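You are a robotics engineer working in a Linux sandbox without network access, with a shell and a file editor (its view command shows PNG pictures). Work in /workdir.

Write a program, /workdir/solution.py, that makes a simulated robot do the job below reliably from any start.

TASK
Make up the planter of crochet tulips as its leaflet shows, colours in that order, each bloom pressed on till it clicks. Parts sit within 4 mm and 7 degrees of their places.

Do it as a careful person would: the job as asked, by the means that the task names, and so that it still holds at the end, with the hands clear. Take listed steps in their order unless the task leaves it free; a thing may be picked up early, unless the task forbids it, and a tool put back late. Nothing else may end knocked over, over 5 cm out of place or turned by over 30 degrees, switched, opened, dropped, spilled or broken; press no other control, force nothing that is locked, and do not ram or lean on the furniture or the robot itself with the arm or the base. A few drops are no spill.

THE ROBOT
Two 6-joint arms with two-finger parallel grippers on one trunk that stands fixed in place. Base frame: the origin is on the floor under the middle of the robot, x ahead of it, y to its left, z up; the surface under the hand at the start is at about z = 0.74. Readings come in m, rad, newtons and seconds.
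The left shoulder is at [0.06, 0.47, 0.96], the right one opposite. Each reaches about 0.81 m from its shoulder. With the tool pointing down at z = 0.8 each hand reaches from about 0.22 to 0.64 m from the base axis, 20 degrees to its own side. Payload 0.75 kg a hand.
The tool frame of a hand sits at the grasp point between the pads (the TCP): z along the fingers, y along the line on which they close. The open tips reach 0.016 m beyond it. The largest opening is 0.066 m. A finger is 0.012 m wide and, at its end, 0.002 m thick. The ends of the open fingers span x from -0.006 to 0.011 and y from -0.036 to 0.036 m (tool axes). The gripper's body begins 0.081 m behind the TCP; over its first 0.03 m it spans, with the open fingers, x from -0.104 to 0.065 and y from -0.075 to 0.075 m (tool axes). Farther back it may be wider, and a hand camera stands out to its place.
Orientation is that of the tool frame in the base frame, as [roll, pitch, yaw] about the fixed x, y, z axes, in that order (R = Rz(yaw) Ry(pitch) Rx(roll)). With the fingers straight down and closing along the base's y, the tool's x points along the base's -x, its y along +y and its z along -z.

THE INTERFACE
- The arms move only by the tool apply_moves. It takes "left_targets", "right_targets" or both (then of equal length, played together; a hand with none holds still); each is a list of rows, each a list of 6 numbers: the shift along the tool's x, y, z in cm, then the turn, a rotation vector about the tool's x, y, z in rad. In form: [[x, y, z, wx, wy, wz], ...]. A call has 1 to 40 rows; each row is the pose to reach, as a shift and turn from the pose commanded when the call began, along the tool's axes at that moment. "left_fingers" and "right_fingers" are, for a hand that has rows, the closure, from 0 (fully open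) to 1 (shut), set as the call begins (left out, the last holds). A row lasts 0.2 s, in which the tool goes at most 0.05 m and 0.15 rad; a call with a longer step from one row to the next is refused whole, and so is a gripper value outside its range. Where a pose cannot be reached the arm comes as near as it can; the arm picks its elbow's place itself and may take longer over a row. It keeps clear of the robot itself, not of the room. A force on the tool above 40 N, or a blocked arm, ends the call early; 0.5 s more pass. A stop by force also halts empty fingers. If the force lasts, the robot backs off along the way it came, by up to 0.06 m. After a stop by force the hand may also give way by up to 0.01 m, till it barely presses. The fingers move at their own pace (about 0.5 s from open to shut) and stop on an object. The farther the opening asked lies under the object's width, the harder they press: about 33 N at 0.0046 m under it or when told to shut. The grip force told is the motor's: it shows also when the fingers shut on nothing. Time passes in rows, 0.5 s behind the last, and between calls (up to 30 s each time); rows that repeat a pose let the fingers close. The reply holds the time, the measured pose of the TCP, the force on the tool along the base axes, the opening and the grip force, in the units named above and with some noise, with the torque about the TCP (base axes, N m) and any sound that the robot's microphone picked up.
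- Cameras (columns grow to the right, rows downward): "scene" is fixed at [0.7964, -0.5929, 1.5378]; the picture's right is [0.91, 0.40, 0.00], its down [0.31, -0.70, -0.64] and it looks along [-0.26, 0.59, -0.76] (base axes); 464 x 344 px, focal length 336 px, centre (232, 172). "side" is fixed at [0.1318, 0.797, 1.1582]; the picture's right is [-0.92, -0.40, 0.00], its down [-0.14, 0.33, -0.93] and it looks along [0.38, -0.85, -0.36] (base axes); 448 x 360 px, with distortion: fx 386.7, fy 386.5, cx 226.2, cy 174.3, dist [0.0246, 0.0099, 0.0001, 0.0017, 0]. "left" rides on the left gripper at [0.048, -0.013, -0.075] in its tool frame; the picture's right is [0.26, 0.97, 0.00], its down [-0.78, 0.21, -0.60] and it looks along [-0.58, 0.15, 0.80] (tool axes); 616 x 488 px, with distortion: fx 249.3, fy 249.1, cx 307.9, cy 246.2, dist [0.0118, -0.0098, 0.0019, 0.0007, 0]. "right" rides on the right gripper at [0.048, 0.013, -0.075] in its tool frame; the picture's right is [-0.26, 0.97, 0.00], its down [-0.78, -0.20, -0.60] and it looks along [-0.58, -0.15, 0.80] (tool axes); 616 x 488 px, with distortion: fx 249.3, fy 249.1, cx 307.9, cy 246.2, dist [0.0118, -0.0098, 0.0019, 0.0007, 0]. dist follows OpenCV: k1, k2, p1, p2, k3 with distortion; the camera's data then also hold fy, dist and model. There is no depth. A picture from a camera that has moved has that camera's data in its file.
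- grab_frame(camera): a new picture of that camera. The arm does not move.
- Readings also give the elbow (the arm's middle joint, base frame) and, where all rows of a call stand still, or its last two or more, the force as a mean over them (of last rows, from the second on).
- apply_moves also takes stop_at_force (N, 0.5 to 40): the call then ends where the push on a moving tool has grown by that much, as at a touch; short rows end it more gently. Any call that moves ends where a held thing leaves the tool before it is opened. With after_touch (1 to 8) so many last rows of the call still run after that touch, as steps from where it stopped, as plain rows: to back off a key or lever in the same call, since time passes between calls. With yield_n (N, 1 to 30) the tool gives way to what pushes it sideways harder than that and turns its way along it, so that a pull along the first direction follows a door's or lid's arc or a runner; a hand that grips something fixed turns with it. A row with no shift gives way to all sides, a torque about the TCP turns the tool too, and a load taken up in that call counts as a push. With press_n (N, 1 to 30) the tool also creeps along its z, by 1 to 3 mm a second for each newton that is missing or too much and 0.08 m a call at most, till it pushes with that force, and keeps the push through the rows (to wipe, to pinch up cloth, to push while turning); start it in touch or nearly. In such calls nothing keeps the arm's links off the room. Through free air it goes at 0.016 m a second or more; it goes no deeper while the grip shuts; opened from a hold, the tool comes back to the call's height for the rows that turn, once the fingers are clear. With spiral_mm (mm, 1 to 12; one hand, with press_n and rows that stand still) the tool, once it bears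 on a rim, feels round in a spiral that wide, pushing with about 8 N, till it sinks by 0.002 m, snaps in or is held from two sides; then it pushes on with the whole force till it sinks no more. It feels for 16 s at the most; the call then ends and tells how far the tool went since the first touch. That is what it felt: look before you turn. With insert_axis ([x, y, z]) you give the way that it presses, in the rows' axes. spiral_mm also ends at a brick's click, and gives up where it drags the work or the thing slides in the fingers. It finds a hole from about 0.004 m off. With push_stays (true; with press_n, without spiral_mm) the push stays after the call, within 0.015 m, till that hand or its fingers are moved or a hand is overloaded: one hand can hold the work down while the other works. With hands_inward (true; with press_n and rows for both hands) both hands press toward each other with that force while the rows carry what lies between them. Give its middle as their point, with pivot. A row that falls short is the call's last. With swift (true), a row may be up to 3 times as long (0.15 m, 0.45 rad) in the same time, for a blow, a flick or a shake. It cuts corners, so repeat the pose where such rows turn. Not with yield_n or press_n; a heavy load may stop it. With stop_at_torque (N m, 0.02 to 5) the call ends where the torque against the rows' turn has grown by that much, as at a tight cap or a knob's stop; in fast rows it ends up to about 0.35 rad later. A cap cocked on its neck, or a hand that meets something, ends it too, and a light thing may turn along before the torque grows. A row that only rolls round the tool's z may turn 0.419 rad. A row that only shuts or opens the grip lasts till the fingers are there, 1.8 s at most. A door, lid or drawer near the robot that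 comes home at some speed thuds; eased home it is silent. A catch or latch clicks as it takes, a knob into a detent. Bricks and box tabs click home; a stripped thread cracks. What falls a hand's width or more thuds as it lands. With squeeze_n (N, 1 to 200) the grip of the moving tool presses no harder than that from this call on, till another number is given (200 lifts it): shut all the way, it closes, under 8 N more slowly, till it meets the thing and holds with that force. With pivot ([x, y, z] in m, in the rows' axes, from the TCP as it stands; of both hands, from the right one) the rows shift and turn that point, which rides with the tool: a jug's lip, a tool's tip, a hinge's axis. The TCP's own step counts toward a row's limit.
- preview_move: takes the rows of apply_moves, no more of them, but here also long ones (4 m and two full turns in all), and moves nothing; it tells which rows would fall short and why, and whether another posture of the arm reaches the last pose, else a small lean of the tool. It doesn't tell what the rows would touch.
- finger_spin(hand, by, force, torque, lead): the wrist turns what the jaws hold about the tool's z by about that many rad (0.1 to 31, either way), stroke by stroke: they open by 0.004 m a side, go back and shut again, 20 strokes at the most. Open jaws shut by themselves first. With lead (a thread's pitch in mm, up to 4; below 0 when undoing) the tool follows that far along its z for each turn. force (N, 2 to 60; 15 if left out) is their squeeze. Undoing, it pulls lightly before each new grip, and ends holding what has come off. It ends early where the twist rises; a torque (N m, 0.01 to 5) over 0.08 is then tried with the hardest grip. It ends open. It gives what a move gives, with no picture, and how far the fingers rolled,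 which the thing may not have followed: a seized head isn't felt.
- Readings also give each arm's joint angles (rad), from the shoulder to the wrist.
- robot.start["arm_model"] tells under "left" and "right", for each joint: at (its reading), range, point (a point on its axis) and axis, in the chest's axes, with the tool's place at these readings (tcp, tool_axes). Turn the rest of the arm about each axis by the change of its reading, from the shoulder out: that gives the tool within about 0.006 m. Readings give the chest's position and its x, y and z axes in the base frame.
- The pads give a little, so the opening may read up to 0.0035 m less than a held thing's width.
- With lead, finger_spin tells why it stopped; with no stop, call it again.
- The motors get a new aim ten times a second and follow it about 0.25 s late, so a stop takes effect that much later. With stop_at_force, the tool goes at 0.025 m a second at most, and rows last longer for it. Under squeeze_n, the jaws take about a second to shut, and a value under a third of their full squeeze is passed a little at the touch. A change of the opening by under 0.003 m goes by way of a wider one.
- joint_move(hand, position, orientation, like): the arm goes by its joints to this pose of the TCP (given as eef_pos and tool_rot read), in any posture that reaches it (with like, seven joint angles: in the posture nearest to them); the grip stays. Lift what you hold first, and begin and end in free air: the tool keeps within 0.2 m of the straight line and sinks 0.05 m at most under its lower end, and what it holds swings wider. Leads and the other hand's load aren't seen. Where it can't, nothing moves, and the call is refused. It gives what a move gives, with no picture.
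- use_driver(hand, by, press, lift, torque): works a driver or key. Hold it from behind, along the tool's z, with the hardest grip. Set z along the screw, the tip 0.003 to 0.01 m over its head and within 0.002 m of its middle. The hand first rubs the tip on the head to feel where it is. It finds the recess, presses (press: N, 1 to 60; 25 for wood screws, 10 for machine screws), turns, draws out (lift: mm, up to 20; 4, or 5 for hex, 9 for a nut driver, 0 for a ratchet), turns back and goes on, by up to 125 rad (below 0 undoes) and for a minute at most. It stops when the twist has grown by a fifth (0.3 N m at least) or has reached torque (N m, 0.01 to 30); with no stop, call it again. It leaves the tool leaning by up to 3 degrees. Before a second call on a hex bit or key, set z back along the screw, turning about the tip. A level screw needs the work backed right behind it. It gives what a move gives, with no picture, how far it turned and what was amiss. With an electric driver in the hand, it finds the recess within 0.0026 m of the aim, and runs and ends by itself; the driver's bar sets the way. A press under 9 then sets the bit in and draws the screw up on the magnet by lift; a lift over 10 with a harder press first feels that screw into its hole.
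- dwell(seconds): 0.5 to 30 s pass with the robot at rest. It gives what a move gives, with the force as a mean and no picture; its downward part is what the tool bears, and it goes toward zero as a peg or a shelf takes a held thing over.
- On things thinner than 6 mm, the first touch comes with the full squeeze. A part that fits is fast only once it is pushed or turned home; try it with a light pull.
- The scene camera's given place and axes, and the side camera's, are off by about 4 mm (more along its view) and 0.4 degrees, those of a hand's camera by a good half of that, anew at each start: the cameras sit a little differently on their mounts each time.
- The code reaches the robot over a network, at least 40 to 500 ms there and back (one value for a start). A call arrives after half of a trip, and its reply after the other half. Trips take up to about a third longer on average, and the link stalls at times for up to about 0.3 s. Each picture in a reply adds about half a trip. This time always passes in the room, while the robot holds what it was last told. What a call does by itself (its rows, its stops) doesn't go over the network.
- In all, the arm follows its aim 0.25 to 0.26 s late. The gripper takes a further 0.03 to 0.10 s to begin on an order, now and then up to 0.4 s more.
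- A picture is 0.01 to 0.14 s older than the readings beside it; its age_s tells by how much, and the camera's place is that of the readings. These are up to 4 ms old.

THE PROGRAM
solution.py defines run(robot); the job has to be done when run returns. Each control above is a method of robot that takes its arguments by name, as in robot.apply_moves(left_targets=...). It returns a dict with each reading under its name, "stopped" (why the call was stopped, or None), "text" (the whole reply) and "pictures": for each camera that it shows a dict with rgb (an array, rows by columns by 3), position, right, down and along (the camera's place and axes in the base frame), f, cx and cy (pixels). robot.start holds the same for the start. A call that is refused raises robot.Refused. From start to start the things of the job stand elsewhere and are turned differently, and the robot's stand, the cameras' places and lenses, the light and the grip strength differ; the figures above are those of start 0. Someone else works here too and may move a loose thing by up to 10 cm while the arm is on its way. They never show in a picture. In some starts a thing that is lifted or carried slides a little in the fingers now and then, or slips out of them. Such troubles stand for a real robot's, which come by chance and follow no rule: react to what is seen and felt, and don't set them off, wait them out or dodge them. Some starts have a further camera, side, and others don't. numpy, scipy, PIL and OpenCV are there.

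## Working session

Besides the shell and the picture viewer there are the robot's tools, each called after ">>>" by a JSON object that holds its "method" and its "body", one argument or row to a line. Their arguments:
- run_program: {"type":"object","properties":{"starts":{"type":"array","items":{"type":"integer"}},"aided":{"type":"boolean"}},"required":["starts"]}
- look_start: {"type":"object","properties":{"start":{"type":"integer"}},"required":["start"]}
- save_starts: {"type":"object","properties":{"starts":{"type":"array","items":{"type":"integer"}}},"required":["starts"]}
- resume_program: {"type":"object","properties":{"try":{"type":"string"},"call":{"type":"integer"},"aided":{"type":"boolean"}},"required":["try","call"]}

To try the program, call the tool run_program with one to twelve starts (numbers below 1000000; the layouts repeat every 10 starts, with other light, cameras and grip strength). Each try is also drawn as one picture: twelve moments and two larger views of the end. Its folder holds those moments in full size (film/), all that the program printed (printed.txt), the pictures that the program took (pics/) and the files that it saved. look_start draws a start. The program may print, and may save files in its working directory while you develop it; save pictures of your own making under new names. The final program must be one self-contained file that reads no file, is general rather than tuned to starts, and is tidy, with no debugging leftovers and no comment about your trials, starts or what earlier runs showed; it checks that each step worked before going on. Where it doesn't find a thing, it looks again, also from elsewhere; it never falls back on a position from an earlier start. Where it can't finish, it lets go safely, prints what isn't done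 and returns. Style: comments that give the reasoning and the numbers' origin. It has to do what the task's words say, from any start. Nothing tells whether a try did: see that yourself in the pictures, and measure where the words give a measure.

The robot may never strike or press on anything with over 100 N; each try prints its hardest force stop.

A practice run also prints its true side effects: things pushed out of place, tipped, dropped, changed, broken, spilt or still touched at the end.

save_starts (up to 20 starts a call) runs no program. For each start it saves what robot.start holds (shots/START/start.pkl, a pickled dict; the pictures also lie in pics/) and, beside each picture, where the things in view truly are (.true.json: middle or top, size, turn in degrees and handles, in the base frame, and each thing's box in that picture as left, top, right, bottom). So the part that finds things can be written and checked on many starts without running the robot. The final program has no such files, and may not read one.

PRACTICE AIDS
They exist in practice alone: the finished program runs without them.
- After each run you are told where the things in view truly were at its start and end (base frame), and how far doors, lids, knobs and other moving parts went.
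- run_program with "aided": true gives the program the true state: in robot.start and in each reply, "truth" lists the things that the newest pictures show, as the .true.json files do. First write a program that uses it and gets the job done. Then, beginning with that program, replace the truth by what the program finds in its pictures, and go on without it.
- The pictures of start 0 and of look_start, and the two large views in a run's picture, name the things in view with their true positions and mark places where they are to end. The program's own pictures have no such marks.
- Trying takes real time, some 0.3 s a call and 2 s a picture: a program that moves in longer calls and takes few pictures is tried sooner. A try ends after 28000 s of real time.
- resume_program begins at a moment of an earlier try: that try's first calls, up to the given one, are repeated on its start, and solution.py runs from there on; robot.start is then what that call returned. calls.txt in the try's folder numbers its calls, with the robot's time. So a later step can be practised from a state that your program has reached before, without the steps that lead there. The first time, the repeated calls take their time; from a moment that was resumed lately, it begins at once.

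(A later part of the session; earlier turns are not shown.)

```bash
cd /workdir && cat src/70_handling.py
```

```text
# ----------------------------------------------------------------------------
# Handling: taking a part, setting it down, fitting it, dragging the planter
# ----------------------------------------------------------------------------

# The task allows 4 mm and 7 degrees; the rest is left for the error of measuring.
PLACE_LIMIT, TURN_LIMIT = 3 * MM, 5 * DEG
# A tulip stands on its stem's flat tip, 3.5 mm wide, and rights itself if its bloom is
# this near to plumb. From farther out it slowly sinks to the side of its hole, by 6 mm.
LEAN_LIMIT = 2.2 * MM


def misfit(kind, pose, seat):
    """How far a part is off its seat, as a share of what is allowed."""
    turned = length(rotvec_of(kind.like(pose, seat).R @ seat.R.T))
    return max(length(pose.p - seat.p) / PLACE_LIMIT, turned / TURN_LIMIT)


# The pad has 1.5 mm of play all round, less than the arm's scatter at its ends. So it is
# tipped: its lowest corner dips in with room to spare and is drawn into the planter's
# corner, and from there the walls guide it. Each row has that corner's place (mm inward
# along and across, and over the rim), then the pad's pitch and roll (degrees).
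TIPPING = np.array([(6, 4.5, 8, 2.5, 9), (6, 4.5, -5.5, 2.5, 9), (-2.5, -2, -5.5, 2.5, 9),
                    (-2.5, -2, -6, 2.5, 0), (-2, 0, -12, 2.5, 0), (-2, 0, -14, 0, 0), (0, 0, -17, 0, 0)])
PAD_CORNERS = np.array(block((-145, 145), (-29, 29), (0,))) * MM


def tipping(corner):
    """The pad's poses over its seat as it is tipped in with this corner first."""
    end, side = np.sign(corner[:2])
    R = about(1, end * TIPPING[:, 3] * DEG) @ about(0, -side * TIPPING[:, 4] * DEG)
    return Pose(corner + TIPPING[:, :3] * [-end, -side, 1] * MM + PAD_KIND.depth * UP - apply(R, corner), R)


class Worker(Bench):
    def measure(self, part, views, shift_mm=4):
        """Place a part more exactly. If the views don't confirm it, it is lost."""
        guess = self.guess(part, shift_mm)
        fit_widely([guess], views, 2 * shift_mm * MM)
        if guess.agreement < SEEN_WELL:
            (self.planter if part.fitted else part).lost = True
            raise Trouble(f"the {part.kind.name} is not where it was")
        if part.fitted:  # its place on the pad is known better than one picture tells
            middle = part.kind.shape.middle
            self.update(self.pad, self.pad.pose.shifted(guess.pose.place(middle) - part.pose.place(middle)))
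        self.update(part, guess.pose)

    def fit_over_pad(self, guesses, views, reach):
        """Fit guesses together with the pad, which slides at a touch, so that their way to its holes is known well."""
        pad = self.guess(self.pad, 2.5)
        fit_widely(guesses + [pad], views, reach)
        if pad.agreement > SEEN_WELL:
            self.update(self.pad, pad.pose)

    def held_guess(self, arm):
        """A guess that a part sits in the fingers as it did."""
        tool, part = arm.tool, arm.held
        pose, across = tool @ arm.grip, tool.R[:, 1]
        ahead = unit(np.cross(across, pose.R[:, 2]))
        frame = Pose(tool.place(PINCH), np.c_[ahead, across, np.cross(ahead, across)])
        return Guess(part.kind.shape, pose, spread((2.5, 1.2, 2.5), part.kind.sway), frame, *self.around(part))

    def measure_grip(self, arm, views):
        guess = self.held_guess(arm)
        fit_widely([guess], views, 5 * MM)
        if guess.agreement > SEEN_WELL:
            arm.grip = arm.tool.inverse() @ guess.pose

    def grasp(self, part, move):
        """Shut a hand on a part, after a last look at it."""
        arm, kind, hold = move.arm, part.kind, move.hold
        self.park(arm.other)
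        if not arm.aim_known:
            self.park(arm)
        self.go(arm, arm.chain.solve(backed_off(move.source @ hold.tool, kind.approach)), hold.opening(WIDE))
        self.measure(part, [self.look(arm)])
        source = kind.like(part.pose, move.source)
        tool = source @ hold.tool
        try:
            arm.straight(backed_off(tool, np.multiply(kind.approach, 0.35)))
            arm.straight(tool, stride=0.005)
            if arm.settle(tool.place(PINCH), PINCH, 1 * MM) > 3 * MM:
                raise Trouble(f"something keeps the hand from the {kind.name}")
            if height(tool, arm.opening) < 3 * MM:  # a thin part is caught below its middle only by tips that touch the table
                arm.lower(PINCH, tool.place(PINCH) - 2 * MM * UP, 1.5, 3 * MM)
            grip = arm.tool.inverse() @ source
            arm.fingers(0)
            if abs(arm.opening - hold.width) > min(3 * MM, hold.width / 2):
                raise Trouble(f"the hand missed the {kind.name}")
        except Trouble:
            arm.fingers(hold.opening(WIDE))
            arm.straight(backed_off(arm.tool, kind.approach))
            self.measure(part, [self.look(arm)])
            raise
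        # The jaws draw the part to their middle.
        arm.held, arm.hold, arm.misses = part, hold, 0
        arm.grip = grip.shifted([0, -grip.place(hold.tool.place(PINCH))[1], 0])

    def take(self, part, move):
        arm = move.arm
        self.grasp(part, move)
        arm.straight(arm.tool.shifted(UP * part.kind.lift), stride=0.006)
        self.measure_grip(arm, [self.look(arm)])

    def let_go(self, arm):
        part = arm.release()
        arm.fingers(arm.opening + LOOSE)
        arm.straight(backed_off(arm.tool, WITHDRAWAL), stride=0.006)
        return part

    def set_down(self, arm, target):
        self.go(arm, arm.chain.solve(target.shifted(UP * SETTING_RISE) @ arm.grip.inverse()))
        self.measure_grip(arm, [self.look(arm)])
        arm.straight(target.shifted(UP * 4 * MM) @ arm.grip.inverse(), stride=0.005, relax=False)
        arm.lower(arm.grip.p, target.p, 2, 3 * MM)
        part = self.let_go(arm)
        part.pose = target
        self.measure(part, [self.look(arm)])

    def drag(self, move, path):
        """Slide the planter, which is too heavy to lift, through these poses."""
        arm = move.arm
        self.grasp(self.planter, move)
        try:
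            now = arm.tool
            arm.follow(arm.chain.solve(path @ path[0].inverse() @ now), stride=0.006, learn=False)
        finally:
            if arm.held:
                self.let_go(arm)
        self.measure(self.planter, [self.look(arm), self.watch(arm.other, self.planter.pose.place(
            PAD_KIND.tips + 46 * MM * UP), [], 0.25, [self.planter])], 6)

    def sight(self, arm, slot, way):
        """Measure the held part and what is to take it in the same pictures, from two sides or more.

        The other arm looks on from where it is clear of the tool poses in way.
        """
        kind, host = slot.kind, slot.below.part
        mouth = slot.pose.place(kind.tips + UP * slot.depth)
        # Eyelets are flat and show best from above, while a stem's pin is hidden from there by the held part.
        shown, steepness = {STEM_KIND: (10, 22), PLANTER_KIND: (46, 25), PAD_KIND: (0, 42)}[host.kind]
        rises = [-shown * MM, kind.gap, kind.gap + min(0.7 * kind.shape.middle[2], 30 * MM)]
        points = np.vstack([mouth + UP * rise for rise in rises])
        nearest = 0.11 + 0.8 * length(kind.tips).max()
        eyes, views, postures = [arm.chain.camera(arm.q).p], [], arm.chain.solve(stacked(way))
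        for attempt in range(3):
            views.append(self.watch(arm.other, points, eyes, nearest, [host, self.planter], postures, steepness * DEG))
            eyes.append(views[-1].pose.p)
            if not attempt:
                views.append(self.look(arm))
            held = self.held_guess(arm)
            if host.kind is STEM_KIND:
                below = self.planted_guess(host, 0.5)
                self.fit_over_pad([held, below], views, 5 * MM)
            else:
                below = replace(self.guess(host, 2.5), shape=EYELETS if host is self.pad else PLANTER)
                fit_widely([held, below], views, 5 * MM)
            doubt = max(np.hypot(held.doubt(tip), below.doubt(host.pose.local(point)))
                        for tip, point in zip(kind.tips, mouth))
            # The pad hides the planter from its own hand's camera, so it takes a third picture.
            if min(held.agreement, below.agreement) > SEEN_WELL and doubt < 2 * kind.aim and len(views) > 1 + (kind is PAD_KIND):
                break
        if below.agreement < SEEN_WELL:
            self.planter.lost = True
            raise Trouble(f"the place for the {kind.name} is not where it was")
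        if held.agreement > SEEN_WELL:
            arm.grip = arm.tool.inverse() @ held.pose
        self.update(host, below.pose)

    def fit_in(self, arm, slot, target):
        """Put the held part in its slot, turned as in target, and let go of it there."""
        kind = slot.kind

        def tool(rise):
            return kind.like(slot.pose, target) @ standing(0, 0, z=rise) @ arm.grip.inverse()

        self.go(arm, arm.chain.solve(tool(slot.hover)))
        for _ in range(3):
            self.sight(arm, slot, [tool(slot.hover), tool(kind.drop), backed_off(tool(kind.drop), WITHDRAWAL)])
            if misfit(kind, arm.tool @ arm.grip, slot.pose.shifted(UP * slot.hover)) < 2:
                break
            arm.straight(tool(slot.hover), stride=0.004)
        seat = kind.like(slot.pose, target)
        self.link.pressing = slot if kind.clicks else None
        try:
            self.push_home(arm, slot, (self.tip_in if kind is PAD_KIND else self.drop_in)(arm, slot, seat))
        except Trouble as trouble:
            if not arm.held:
                raise
            print(f"While fitting the {kind.name}: {trouble}.")
        slot.tries += 1
        rise = (arm.tool @ arm.grip).p[2] - seat.p[2]
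        # A peg that is well in is left there: pulled out, it could jam and lift what takes it.
        if not slot.clicked and rise > (kind.drop + 5 * MM if kind is PAD_KIND else max(slot.depth / 2, slot.depth - 12 * MM)):
            arm.misses += 1
            arm.straight(arm.tool.shifted(UP * (slot.hover - rise)), stride=0.005, learn=False)
            raise Trouble(f"the {kind.name} did not go in")
        self.leave(arm, slot)

    def drop_in(self, arm, slot, seat):
        """Bring the held part's tip into its opening from straight above. Returns how far aside it was aimed."""
        kind = slot.kind
        # After two misses the measuring is likely to be biased, so the aim goes round the measured place.
        aside = turn(UP * 2.4 * slot.tries) @ [2 * kind.aim, 0, 0] * (slot.tries > 1)
        arm.come_down_to(seat.shifted(aside + UP * (slot.depth + 3 * MM)) @ arm.grip.inverse(), arm.grip.p, kind.aim)
        arm.slide(-6 * MM * UP, 2 * MM)
        return aside

    def tip_in(self, arm, slot, seat):
        """Bring the pad into the planter's mouth, by another corner at each try. It ends in the middle."""
        space, ways = self.space(arm), []
        for corner in PAD_CORNERS:
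            tools = seat @ tipping(corner) @ arm.grip.inverse()
            q = arm.chain.solve(tools)
            cost = (arm.chain.strain(q) + tightness(space.room(q, arm.opening))).max() + 3 * np.ptp(q, axis=0).max()
            ways += [(cost, corner, tools)] * bool(np.isfinite(cost))
        if not ways:
            return self.drop_in(arm, slot, seat)
        _, corner, tools = sorted(ways, key=lambda way: way[0])[slot.tries % len(ways)]
        for k in range(len(TIPPING)):
            arm.straight(tools[k], stride=0.003 if k else 0.008, relax=False, learn=not k)
            if k < 2:  # nothing is touched yet
                arm.settle(tools[k].place(arm.grip.place(corner)), arm.grip.place(corner), 1 * MM, tries=3)
        return 0.0

    def push_home(self, arm, slot, aside=0.0):
        """Push the held part down till it clicks, if it is a bloom, or else goes no deeper."""
        kind = slot.kind
        for _ in range(3):  # a part may slide up in the fingers, and then has to go deeper
            if not slot.clicked:
                arm.lower(arm.grip.p, slot.pose.p + aside + UP * kind.drop, kind.force, max(slot.depth / 8, 3 * MM),
                          lambda: slot.clicked)
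            if slot.clicked:
                return self.set_plumb(arm, slot)
            expected = arm.tool @ arm.grip
            self.measure_grip(arm, [self.look(arm), self.look(arm.other)])
            if (arm.tool @ arm.grip).p[2] - expected.p[2] < 1.5 * MM:
                return

    def set_plumb(self, arm, slot):
        """Bring a bloom straight over its hole."""
        pose, middle = arm.tool @ arm.grip, slot.kind.shape.middle
        goal = slot.kind.like(Pose(np.r_[slot.plumb.p[:2], pose.p[2]], slot.plumb.R), pose)
        if length(goal.p - pose.p) > 2 * MM:
            arm.straight(goal @ arm.grip.inverse(), stride=0.003, learn=False)
        arm.settle(goal.place(middle), arm.grip.place(middle), 0.7 * MM, tries=4)

    def leave(self, arm, slot):
        """Let go of a part in its slot, and see that it stays as it should."""
        part = self.let_go(arm)
        part.pose = leftward(part.pose) if part is self.pad else part.kind.like(part.pose, slot.pose)
        part.pose = part.pose.shifted(-UP * part.kind.drop)
        slot.part, part.fitted = part, True
        views = [self.look(arm), self.look(arm.other)]
        doubt = self.check(slot, views)
        while doubt > (LEAN_LIMIT / 2 if part.kind.clicks else 2 * PLACE_LIMIT) and len(views) < 4:
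            views.append(self.watch(arm.other, part.skin[::20], [view.pose.p for view in views], 0.15, [part]))
            doubt = self.check(slot, views)
        if np.isinf(doubt) and not slot.clicked:
            slot.part, part.fitted, part.lost = None, False, True
            raise Trouble(f"the {part.kind.name} has not stayed in its place")
        self.park(arm.other)
        if part is self.pad and not slot.done:  # it is best put in anew
            slot.part, part.fitted = None, False
            raise Trouble("the pad does not lie flat")

    def check(self, slot, views):
        """Measure the part in a slot and note whether it sits well. Returns the measure's error, inf if it wasn't seen."""
        part, middle = slot.part, slot.kind.shape.middle
        if part is self.pad:  # it may have stuck on its way down
            guess = replace(self.guess(part, 3), spread=spread((3, 3, 6), (2.5, 2.5, 1.2)))
            fit_widely([guess], views, 6 * MM)
        else:
            guess = self.planted_guess(part, 3)
            self.fit_over_pad([guess], views, 6 * MM)
        if guess.agreement < SEEN_WELL:
            return np.inf
        part.pose = part.kind.like(guess.pose, part.pose)
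        seat = Pose(np.r_[part.pose.p[:2], slot.plumb.p[2]], slot.plumb.R)  # what takes it holds it sideways
        slot.done = misfit(part.kind, part.pose, seat) < 1
        if slot.done and part.kind is STEM_KIND:  # the hole's floor tells its height better than its small top does
            part.pose = part.pose.shifted(seat.p - part.pose.p)
        if part.kind.clicks:
            slot.done &= slot.clicked and length((part.pose.place(middle) - slot.plumb.p)[:2]) < LEAN_LIMIT
        return guess.doubt(middle)

    def adjust(self, slot, move):
        """Take hold of a part that is in its slot, but askew or too high, and put it right."""
        arm, kind = move.arm, slot.kind
        self.link.pressing = slot if kind.clicks else None
        self.grasp(slot.part, move)
        try:
            if not slot.clicked:  # lifted a little, it turns without dragging the pad along
                pose = arm.tool @ arm.grip
                goal = Pose(pose.p + 2 * MM * UP, kind.like(slot.pose, pose).R)
                arm.straight(goal @ arm.grip.inverse(), stride=0.003, relax=False)
            self.push_home(arm, slot)
        finally:
            if arm.held:
                self.leave(arm, slot)
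```

```bash
cd /workdir && cat src/80_job.py src/85_run.py
```

```text
# ----------------------------------------------------------------------------
# Deciding which part goes where next
# ----------------------------------------------------------------------------

CORRIDOR = 45 * MM  # beside the dragged planter, for the hand on its wall
SPINE = np.outer(np.linspace(-130, 130, 9), [1, 0, 0]) * MM  # the planter lies within PLANTER_RADIUS of these
PLANTER_RADIUS = 43 * MM


def drag_paths(start, sites, bend, count=13):
    """Poses on the ways from start to sites. The larger bend is, the later they go sideways."""
    share = np.linspace(0, 1, count)
    shift, turned = sites.p - start.p, wrap(yaw_of(sites) - yaw_of(start), np.pi)
    return standing(start.p[0] + np.multiply.outer(shift[..., 0], share),
                    start.p[1] + np.multiply.outer(shift[..., 1], share ** bend),
                    yaw_of(start) + np.multiply.outer(turned, share))


def swept(part, paths):
    """Whether the planter, dragged along each of these paths, would come too close to a part."""
    gaps = level_gaps(part.skin, paths.place(SPINE)).min(-1)
    return gaps.min(-1) < np.minimum(PLANTER_RADIUS + CORRIDOR, gaps[..., 0] - 4 * MM)


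class Planner(Worker):
    def __init__(self, robot):
        super().__init__(robot)
        self.root = Slot(PLANTER_KIND, part=self.planter)
        self.steps = []  # the leaflet's steps, each a list of slots
        self.decided = False  # whether the planter's site is chosen
        self.path = None  # along which the planter is still to be dragged

    def lay_out(self, colours):
        """The leaflet's steps: pad, stems, leaves, blooms in these colours from the left, toadstool."""
        pad = Slot(PAD_KIND, self.root)
        stems = [Slot(STEM_KIND, pad, (*hole[:2], rise)) for hole, rise in zip(HOLES, STEM_RISES)]
        self.steps = [[pad], stems, [Slot(LEAVES_KIND, stem, (0, 0, -stem.offset[2])) for stem in stems],
                      [Slot(BLOOM_KINDS[colour], stem) for colour, stem in zip(colours, stems)],
                      [Slot(TOADSTOOL_KIND, pad, (*HOLES[5, :2], 0))]]

    @property
    def slots(self):
        return [slot for step in self.steps for slot in step]

    @property
    def site(self):
        """Where the planter is to be filled, with its first hole on the robot's left."""
        if self.pad.fitted:
            return self.pad.pose @ standing(0, 0, z=-PAD_KIND.seat)
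        return leftward(self.path[-1] if self.path else self.planter.pose)

    def loose(self, kind=None):
        return [part for part in self.placed([self.planter, self.rack])
                if not part.fitted and kind in (None, part.kind)]

    def movable(self):
        """The loose parts that can stand about on the table."""
        return [part for part in self.loose() if part.kind is not STEM_KIND]

    def finished(self, site):
        """Points on the finished planter."""
        return np.vstack([slot.planned(site).place(slot.kind.shape.skin) for slot in [self.root] + self.slots])

    def spaces(self, without=(), extra=()):
        """Each arm's space, with the other arm parked."""
        return [self.space(arm, without, [arm.other.parked], extra) for arm in self.arms]

    def picking_costs(self, parts, planter):
        """How hard it is to take each part with these points for the planter, and no loose part in the way."""
        spaces = self.spaces([part for part in self.parts if part is not self.rack], [planter])
        return np.array([min(Stop(space, part.kind, part.pose[None], part.kind.holds).cheapest() for space in spaces)
                         for part in parts])

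    def choose_site(self):
        """Find the place for the planter at which the job is easiest, and the way there.

        Where it stands, an arm seldom reaches both a part and that part's hole.
        """
        start, parts = self.planter.pose, self.movable()
        x, y, turned = np.mgrid[0.3:0.62:0.02, -0.16:0.2:0.02, -45:46:15].reshape(3, -1)
        turned = np.r_[0, turned] * DEG
        sites = leftward(standing(np.r_[start.p[0], x], np.r_[start.p[1], y], yaw_of(start) + turned))
        fixed = np.vstack([self.clutter.skin, self.rack.skin])
        rest = np.array([part.kind.resting_cost for part in parts])
        bends, costs, before = (1, 3, 8), [], self.picking_costs(parts, self.planter.skin)
        for bend in bends:
            paths = drag_paths(start, sites, bend)
            gaps = level_gaps(fixed, paths.place(SPINE)).min(-1) - PLANTER_RADIUS
            free = gaps.min(1) > np.minimum(15 * MM, gaps[:, 0] - 2 * MM)
            cost = np.where(free, 0.1 * bend + 2 * np.clip(1 - gaps[:, -1] / (50 * MM), 0, 1), np.inf)
            for part, price in zip(parts, np.where(np.isfinite(before), rest, 30)):
                cost[free] += price * swept(part, paths[free])
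            costs.append(cost)
        cost = np.min(costs, axis=0) + 8 * length(sites.p - start.p) + 4 * np.abs(turned)
        cost[1:] += 2  # for dragging it at all
        free = np.flatnonzero(np.isfinite(cost))
        for slot in self.slots:
            cost[free] += self.fitting_cost(slot, sites[free])
        # What it costs to take the parts past the planter is slow to work out, so only the best sites get it.
        least, known = self.picking_costs(parts, np.zeros((0, 3))).clip(max=30), set()
        while cost.argmin() not in known:
            best = cost.argmin()
            known.add(best)
            if len(known) > 25:
                cost[np.setdiff1d(free, list(known))] = np.inf
            early = np.minimum(before, self.picking_costs(parts, sites[best].place(PLANTER.skin))) + rest
            cost[best] += (np.minimum(self.picking_costs(parts, self.finished(sites[best])), early).clip(max=30) - least).sum()
        best, self.decided = cost.argmin(), True
        self.path = drag_paths(start, sites[best], bends[np.argmin(costs, axis=0)[best]]) if best else None

    def fitting_cost(self, slot, sites):
        """The arms' strain in filling a slot with the planter at each site, with a rest on the way if need be."""
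        kind, costs = slot.kind, []
        holds = [hold for hold in kind.holds if hold.fits and hold.tilt == 45 and (kind is PAD_KIND or hold.dislike < 0.3)]
        dislike = np.array([hold.dislike for hold in holds])
        for space in self.spaces():
            goal = Stop(space, kind, slot.planned(sites), holds, slot.hover).strain + dislike
            if kind is TOADSTOOL_KIND:  # the flowers beside it leave room only for a hand that comes from across
                goal = goal[:, [5, 6, 7, 17, 18, 19]]
            starts = Stop(space, kind, stacked([part.pose for part in self.parts if part.kind is kind]), holds).strain.min(1)
            costs.append((goal.min(1) + np.minimum(starts.min(0), kind.resting_cost)).min(1))
        # Both arms must get near: one to hold the part and one to watch.
        farther = np.max([length(slot.planned(sites).p - arm.chain.shoulder) for arm in self.arms], axis=0)
        return np.minimum(np.min(costs, axis=0), 30) + 10 * np.maximum(farther - 0.8, 0)

    def in_the_way(self):
        """The parts that the planter would run into, or that its flowers would put out of reach."""
        parts = [part for part in self.movable() if part is not self.pad]
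        now, later = (self.picking_costs(parts, skin) for skin in (self.planter.skin, self.finished(self.site)))
        shut_in = [part for part, cost, then in zip(parts, now, later) if cost + part.kind.resting_cost < then]
        return [part for part in self.movable() if part in shut_in or self.path and swept(part, self.path)]

    def plan_drag(self):
        """The move that takes the planter farthest along its path, and that stretch of the path."""
        start, holds, spaces = self.planter.pose, PLANTER_KIND.holds, self.spaces([self.planter])
        path = self.path[min(length(self.path.p - start.p).argmin(), len(self.path.p) - 3):]
        share = np.linspace(0, 1, len(path.p))
        # The way begins where the planter truly is, and joins the planned one at its end.
        first = PLANTER_KIND.like(start, path[0])
        path = standing(*(path.p + np.outer(1 - share, first.p - path[0].p)).T[:2],
                        yaw_of(path) + (1 - share) * wrap(yaw_of(first) - yaw_of(path[0])))
        starts, ends = ([Stop(space, PLANTER_KIND, poses, holds, rise) for space in spaces]
                        for poses, rise in ((path[:1], None), (path[2:], 0)))
        for stop in starts + ends:
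            stop.cost[:, 1] = np.inf  # it can't be turned end for end
        while True:
            move = first_move(starts, ends, goal_cost=6 * (1 - share[2:]) + 2 * (share[2:] < 1))
            if not move.arm:
                raise Trouble("no hand can drag the planter")
            stretch, side = path[:length(path.p - move.target.p).argmin() + 1], self.arms.index(move.arm)
            q = move.arm.chain.solve(stretch @ move.hold.tool)
            free = (spaces[side].room(q, move.hold.width) > 5 * MM) & np.isfinite(move.arm.chain.strain(q))
            if free.all():
                return move, stretch
            ends[side].cost[max(free.argmin() - 2, 0):, :, holds.index(move.hold)] = np.inf

    def resting_places(self, part, rests=None):
        """Free places on the table for a part, in one of these rests, and what speaks against each."""
        kind, random = part.kind, np.random.default_rng(0)
        upright = part.pose.R[2, 2] > 0.9
        # A toadstool stands only on its point, and a stem not at all; all else is best left standing.
        rests = rests or (kind.rests[1:2] if kind in (TOADSTOOL_KIND, STEM_KIND) else kind.rests[:1 if upright else 2])
        x, y, yaw = random.uniform((0.2, -0.42, 0), (0.66, 0.6, 2 * np.pi), (1500 if kind.round else 6000, 3)).T
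        places = standing(x, y, yaw) @ stacked(rests)[random.integers(len(rests), size=len(x))]
        things = [self.clutter.skin] + [other.skin for other in self.placed([part])]
        for other in self.loose():  # the hand comes to a far part low over the table
            way = min((arm.chain.shoulder - other.pose.p for arm in self.arms), key=length) * [1, 1, 0]
            if other is not part and length(way) > 0.55:
                things.append(other.pose.p + np.outer(np.linspace(0, length(way) - 0.55, 20), unit(way)))
        skin = kind.shape.skin
        footprints = places.place(np.vstack([skin[random.choice(len(skin), 60)], kind.shape.corners[::7]]))
        gaps = level_gaps(np.vstack(things), footprints).min(1)
        if self.path:
            spines = self.path.place(SPINE).reshape(-1, 3)
            gaps = np.minimum(gaps, level_gaps(spines, footprints, 0.2).min(1) - PLANTER_RADIUS - CORRIDOR)
        free = gaps > 12 * MM
        cost = kind.resting_cost + 2 * np.clip(1 - gaps / (60 * MM), 0, 1) ** 2 + 2 * length(places.p - part.pose.p)
        best = np.flatnonzero(free)[np.argsort(cost[free])][:700 if kind.round else 2500]
        return places[best], cost[best]

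    def plan(self, parts, slot):
        """The best first move toward filling a slot with one of these parts, and that part."""
        for rests in (False, True):
            move, part = min([(self.plan_part(part, slot, rests), part) for part in parts], key=lambda pair: pair[0].cost)
            if move.cost < 2 * slot.kind.resting_cost:
                break
        return move, part

    def plan_aside(self, parts):
        """The best move that takes one of these parts to a place where it can wait, and that part."""
        moves = [(self.plan_part(part, self.open_slots(part.kind)[0], True, early=True), part) for part in parts]
        return min(moves, key=lambda pair: pair[0].cost)

    def plan_part(self, part, slot, rests, early=False):
        """The first move toward a slot, with rests on the table if allowed.

        A part that is moved early must rest, and at a place where it can be had when its turn has come.
        """
        kind = part.kind
        holds = [*kind.holds, *(kind.fallen_holds if part.pose.R[2, 2] < 0.9 else ())]
        now = later = self.spaces([part])
        if early:
            planter = self.site.place(PLANTER.skin) if part is self.pad else self.finished(self.site)
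            later = self.spaces([part, self.planter, self.pad], [planter])
        holder = next((arm for arm in self.arms if arm.held is part), None)
        if holder:
            holds.append(Hold(holder.grip.inverse(), holder.hold.width, fits=holder.hold.fits))
        seat = (slot.planned(self.site) if early else slot.pose).shifted(UP * kind.drop)
        starts = [Stop(space, kind, part.pose[None], holds) for space in now]
        goals = [Stop(space, kind, seat[None], holds, slot.hover - kind.drop) for space in now]
        for start, goal in zip(starts, goals):
            goal.cost[..., [not hold.fits for hold in holds]] = np.inf
            if early:
                goal.checked = set(np.ndindex(goal.cost.shape))
            if holder:
                start.cost[:], start.checked = np.inf, {(0, 0, len(holds) - 1)}
                start.cost[0, 0, -1] = 0 if start.arm is holder else np.inf
        places, cost = self.resting_places(part) if rests else (None, [])
        if not len(cost):
            return Move() if early else first_move(starts, goals)
        puts = [Stop(space, kind, places, holds, SETTING_RISE) for space in now]
        picks = [Stop(space, kind, places, holds) for space in later]
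        for pick in picks:
            pick.cost[..., len(holds) - bool(holder):] = np.inf
        return first_move(starts, goals, 0.0, puts, picks, cost, direct=not early)

    def plan_adjusting(self, part):
        holds = [hold for hold in part.kind.holds if hold.fits]
        stops = [Stop(space, part.kind, part.pose[None], holds) for space in self.spaces([part])]
        move = first_move(stops, stops)
        if not move.arm:
            raise Trouble(f"no hand can get at the {part.kind.name}")
        return move

    def open_slots(self, kind):
        """A kind's empty slots, in an order that keeps the filled ones out of the hand's way."""
        slots = [slot for slot in self.slots if slot.kind is kind and not slot.part]
        shoulder, site = self.arms[int(self.rack.pose.p[1] < 0)].chain.shoulder, self.site
        if kind is LEAVES_KIND:  # the far row first, since the hand comes from across
            ahead = site.R[:, 1] * np.sign(site.R[:, 1] @ (site.p - shoulder))
            return sorted(slots, key=lambda slot: -round(ahead @ (slot.planned(site).p - site.p) / (8 * MM)))
        return sorted(slots, key=lambda slot: -length(slot.planned(site).p - shoulder))


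# ----------------------------------------------------------------------------
# The job
# ----------------------------------------------------------------------------

MOST_MOVES, MOST_TROUBLES = 100, 30  # the job takes 17 moves, and some more for parts that rest on the way


class Job(Planner):
    def carry_out(self, move, part, slot=None):
        if not move.arm:
            raise Trouble(f"there is no way to move the {part.kind.name}")
        if move.arm.held is not part:
            self.take(part, move)
        if move.last:
            self.fit_in(move.arm, slot, move.target)
        else:
            self.set_down(move.arm, move.target)

    def prepare(self):
        """Make one move toward having the planter at its site and room around it. Returns whether one was needed."""
        in_the_way = self.in_the_way()
        if in_the_way:
            move, part = self.plan_aside(in_the_way)
            if move.arm or self.path and any(swept(part, self.path) for part in in_the_way):
                self.carry_out(move, part)
                return True
        if self.path and misfit(PLANTER_KIND, self.planter.pose, self.path[-1]) < 5:
            self.path = None
        if self.path:
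            self.drag(*self.plan_drag())
        return bool(self.path)

    def fill(self, step):
        """Make one move toward filling a step's slots."""
        kinds = dict.fromkeys(slot.kind for slot in step if not slot.part)
        for slot in [slot for kind in kinds for slot in self.open_slots(kind)]:
            move, part = self.plan(self.loose(slot.kind), slot)
            if move.arm:
                return self.carry_out(move, part, slot)
        # Other parts stand too close to these.
        wanted = np.array([part.pose.p for kind in kinds for part in self.loose(kind)])
        gaps = {part: level_gaps(part.skin, wanted, 0.15).min() for part in self.movable() if part.kind not in kinds}
        for neighbour in sorted(gaps, key=gaps.get):
            move = self.plan_aside([neighbour])[0] if gaps[neighbour] < 0.15 else Move()
            if move.arm:
                return self.carry_out(move, neighbour)
        raise Trouble(f"there is no way to fit the {part.kind.name}")

    def go_on_with(self, arm, step):
        """Move the part that a hand still holds after a trouble. One that keeps missing is set down and taken anew."""
        part = arm.held
        aside = self.plan_aside([part])[0]
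        for slot in self.open_slots(part.kind):
            if slot in step and not self.path and (arm.misses < 4 or not aside.arm):
                move = self.plan([part], slot)[0]
                if move.arm:
                    return self.carry_out(move, part, slot)
        self.carry_out(aside, part)

    def advance(self):
        """Make the next move. Returns whether anything was left to do."""
        step = next((step for step in self.steps if not all(slot.settled for slot in step)), [])
        holder = next((arm for arm in self.arms if arm.held), None)
        askew = next((slot for slot in step if slot.part and not slot.settled), None)
        if holder:
            self.go_on_with(holder, step)
        elif askew:
            askew.corrections += 1
            self.adjust(askew, self.plan_adjusting(askew.part))
        elif step and (self.pad.fitted or not self.prepare()):
            self.fill(step)
        return bool(step)

    def inspect(self):
        """Look the planter over, a pair of holes at a time. Returns whether all still sits well."""
        views = []
        for hole in HOLES.reshape(3, 2, 3).mean(1):
            points = self.pad.pose.place(hole + np.outer([20, 60, 110], UP) * MM)
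            arm, eyes = min(self.arms, key=lambda arm: length(arm.chain.shoulder - points[0])), []
            self.park(arm.other)
            for _ in range(2):
                views.append(self.watch(arm, points, eyes, 0.2, self.parts))
                eyes.append(views[-1].pose.p)
        for slot in self.slots:
            if slot.kind is not STEM_KIND:  # a stem sits well if its bloom does
                self.check(slot, views)
        return all(slot.settled for slot in self.slots)

    def begin(self):
        """Calibrate, find the kit and read the leaflet."""
        colours = read_leaflet(self.survey()) or read_leaflet(self.tour((0.04, 0, -0.02)))
        if not colours:
            raise Hopeless("the leaflet can't be read")
        print("The leaflet shows, from the left:", ", ".join(colours))
        self.lay_out(colours)

    def work(self):
        troubles = 0
        for _ in range(MOST_MOVES):
            try:
                self.decided &= not self.planter.lost
                if self.planter.lost or not any(arm.held for arm in self.arms):
                    self.search()
                if not self.decided and not self.pad.fitted:
                    self.choose_site()
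                if not self.advance() and self.inspect():
                    return
            except Trouble as trouble:
                print(f"Trouble: {trouble}.")
                troubles += 1
                if troubles > MOST_TROUBLES:
                    break
                for arm in sorted(self.arms, key=lambda arm: arm.held is not None):
                    self.retreat(arm)
        raise Hopeless("too much went wrong")

    def put_away(self, arm):
        """Put a held part down on the nearest free spot, just as it hangs in the fingers."""
        part, pose = arm.held, arm.tool @ arm.grip
        rest = Pose(-(part.kind.shape.corners @ pose.R[2]).min() * UP, pose.R)
        stop = Stop(self.space(arm), part.kind, self.resting_places(part, [rest])[0],
                    [Hold(arm.grip.inverse(), arm.hold.width)], SETTING_RISE)
        self.set_down(arm, stop.places[stop.best()[:2]])

    def finish(self):
        """Leave the hands empty and clear of everything."""
        for arm in self.arms:
            with contextlib.suppress(Trouble):
                if arm.held:
                    self.put_away(arm)
            with contextlib.suppress(Trouble):
                if arm.held:
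                    self.let_go(arm)
            self.retreat(arm)


def run(robot):
    job = Job(robot)
    try:
        job.begin()
        job.work()
    except (Hopeless, Trouble) as reason:
        print(f"Giving up: {reason}.")
    finally:
        job.finish()
    undone = [slot.kind.name for slot in job.slots if not slot.done] if job.slots else ["all parts"]
    print("Not fitted as they should be: " + ", ".join(undone) if undone else "The planter is made up.")
```

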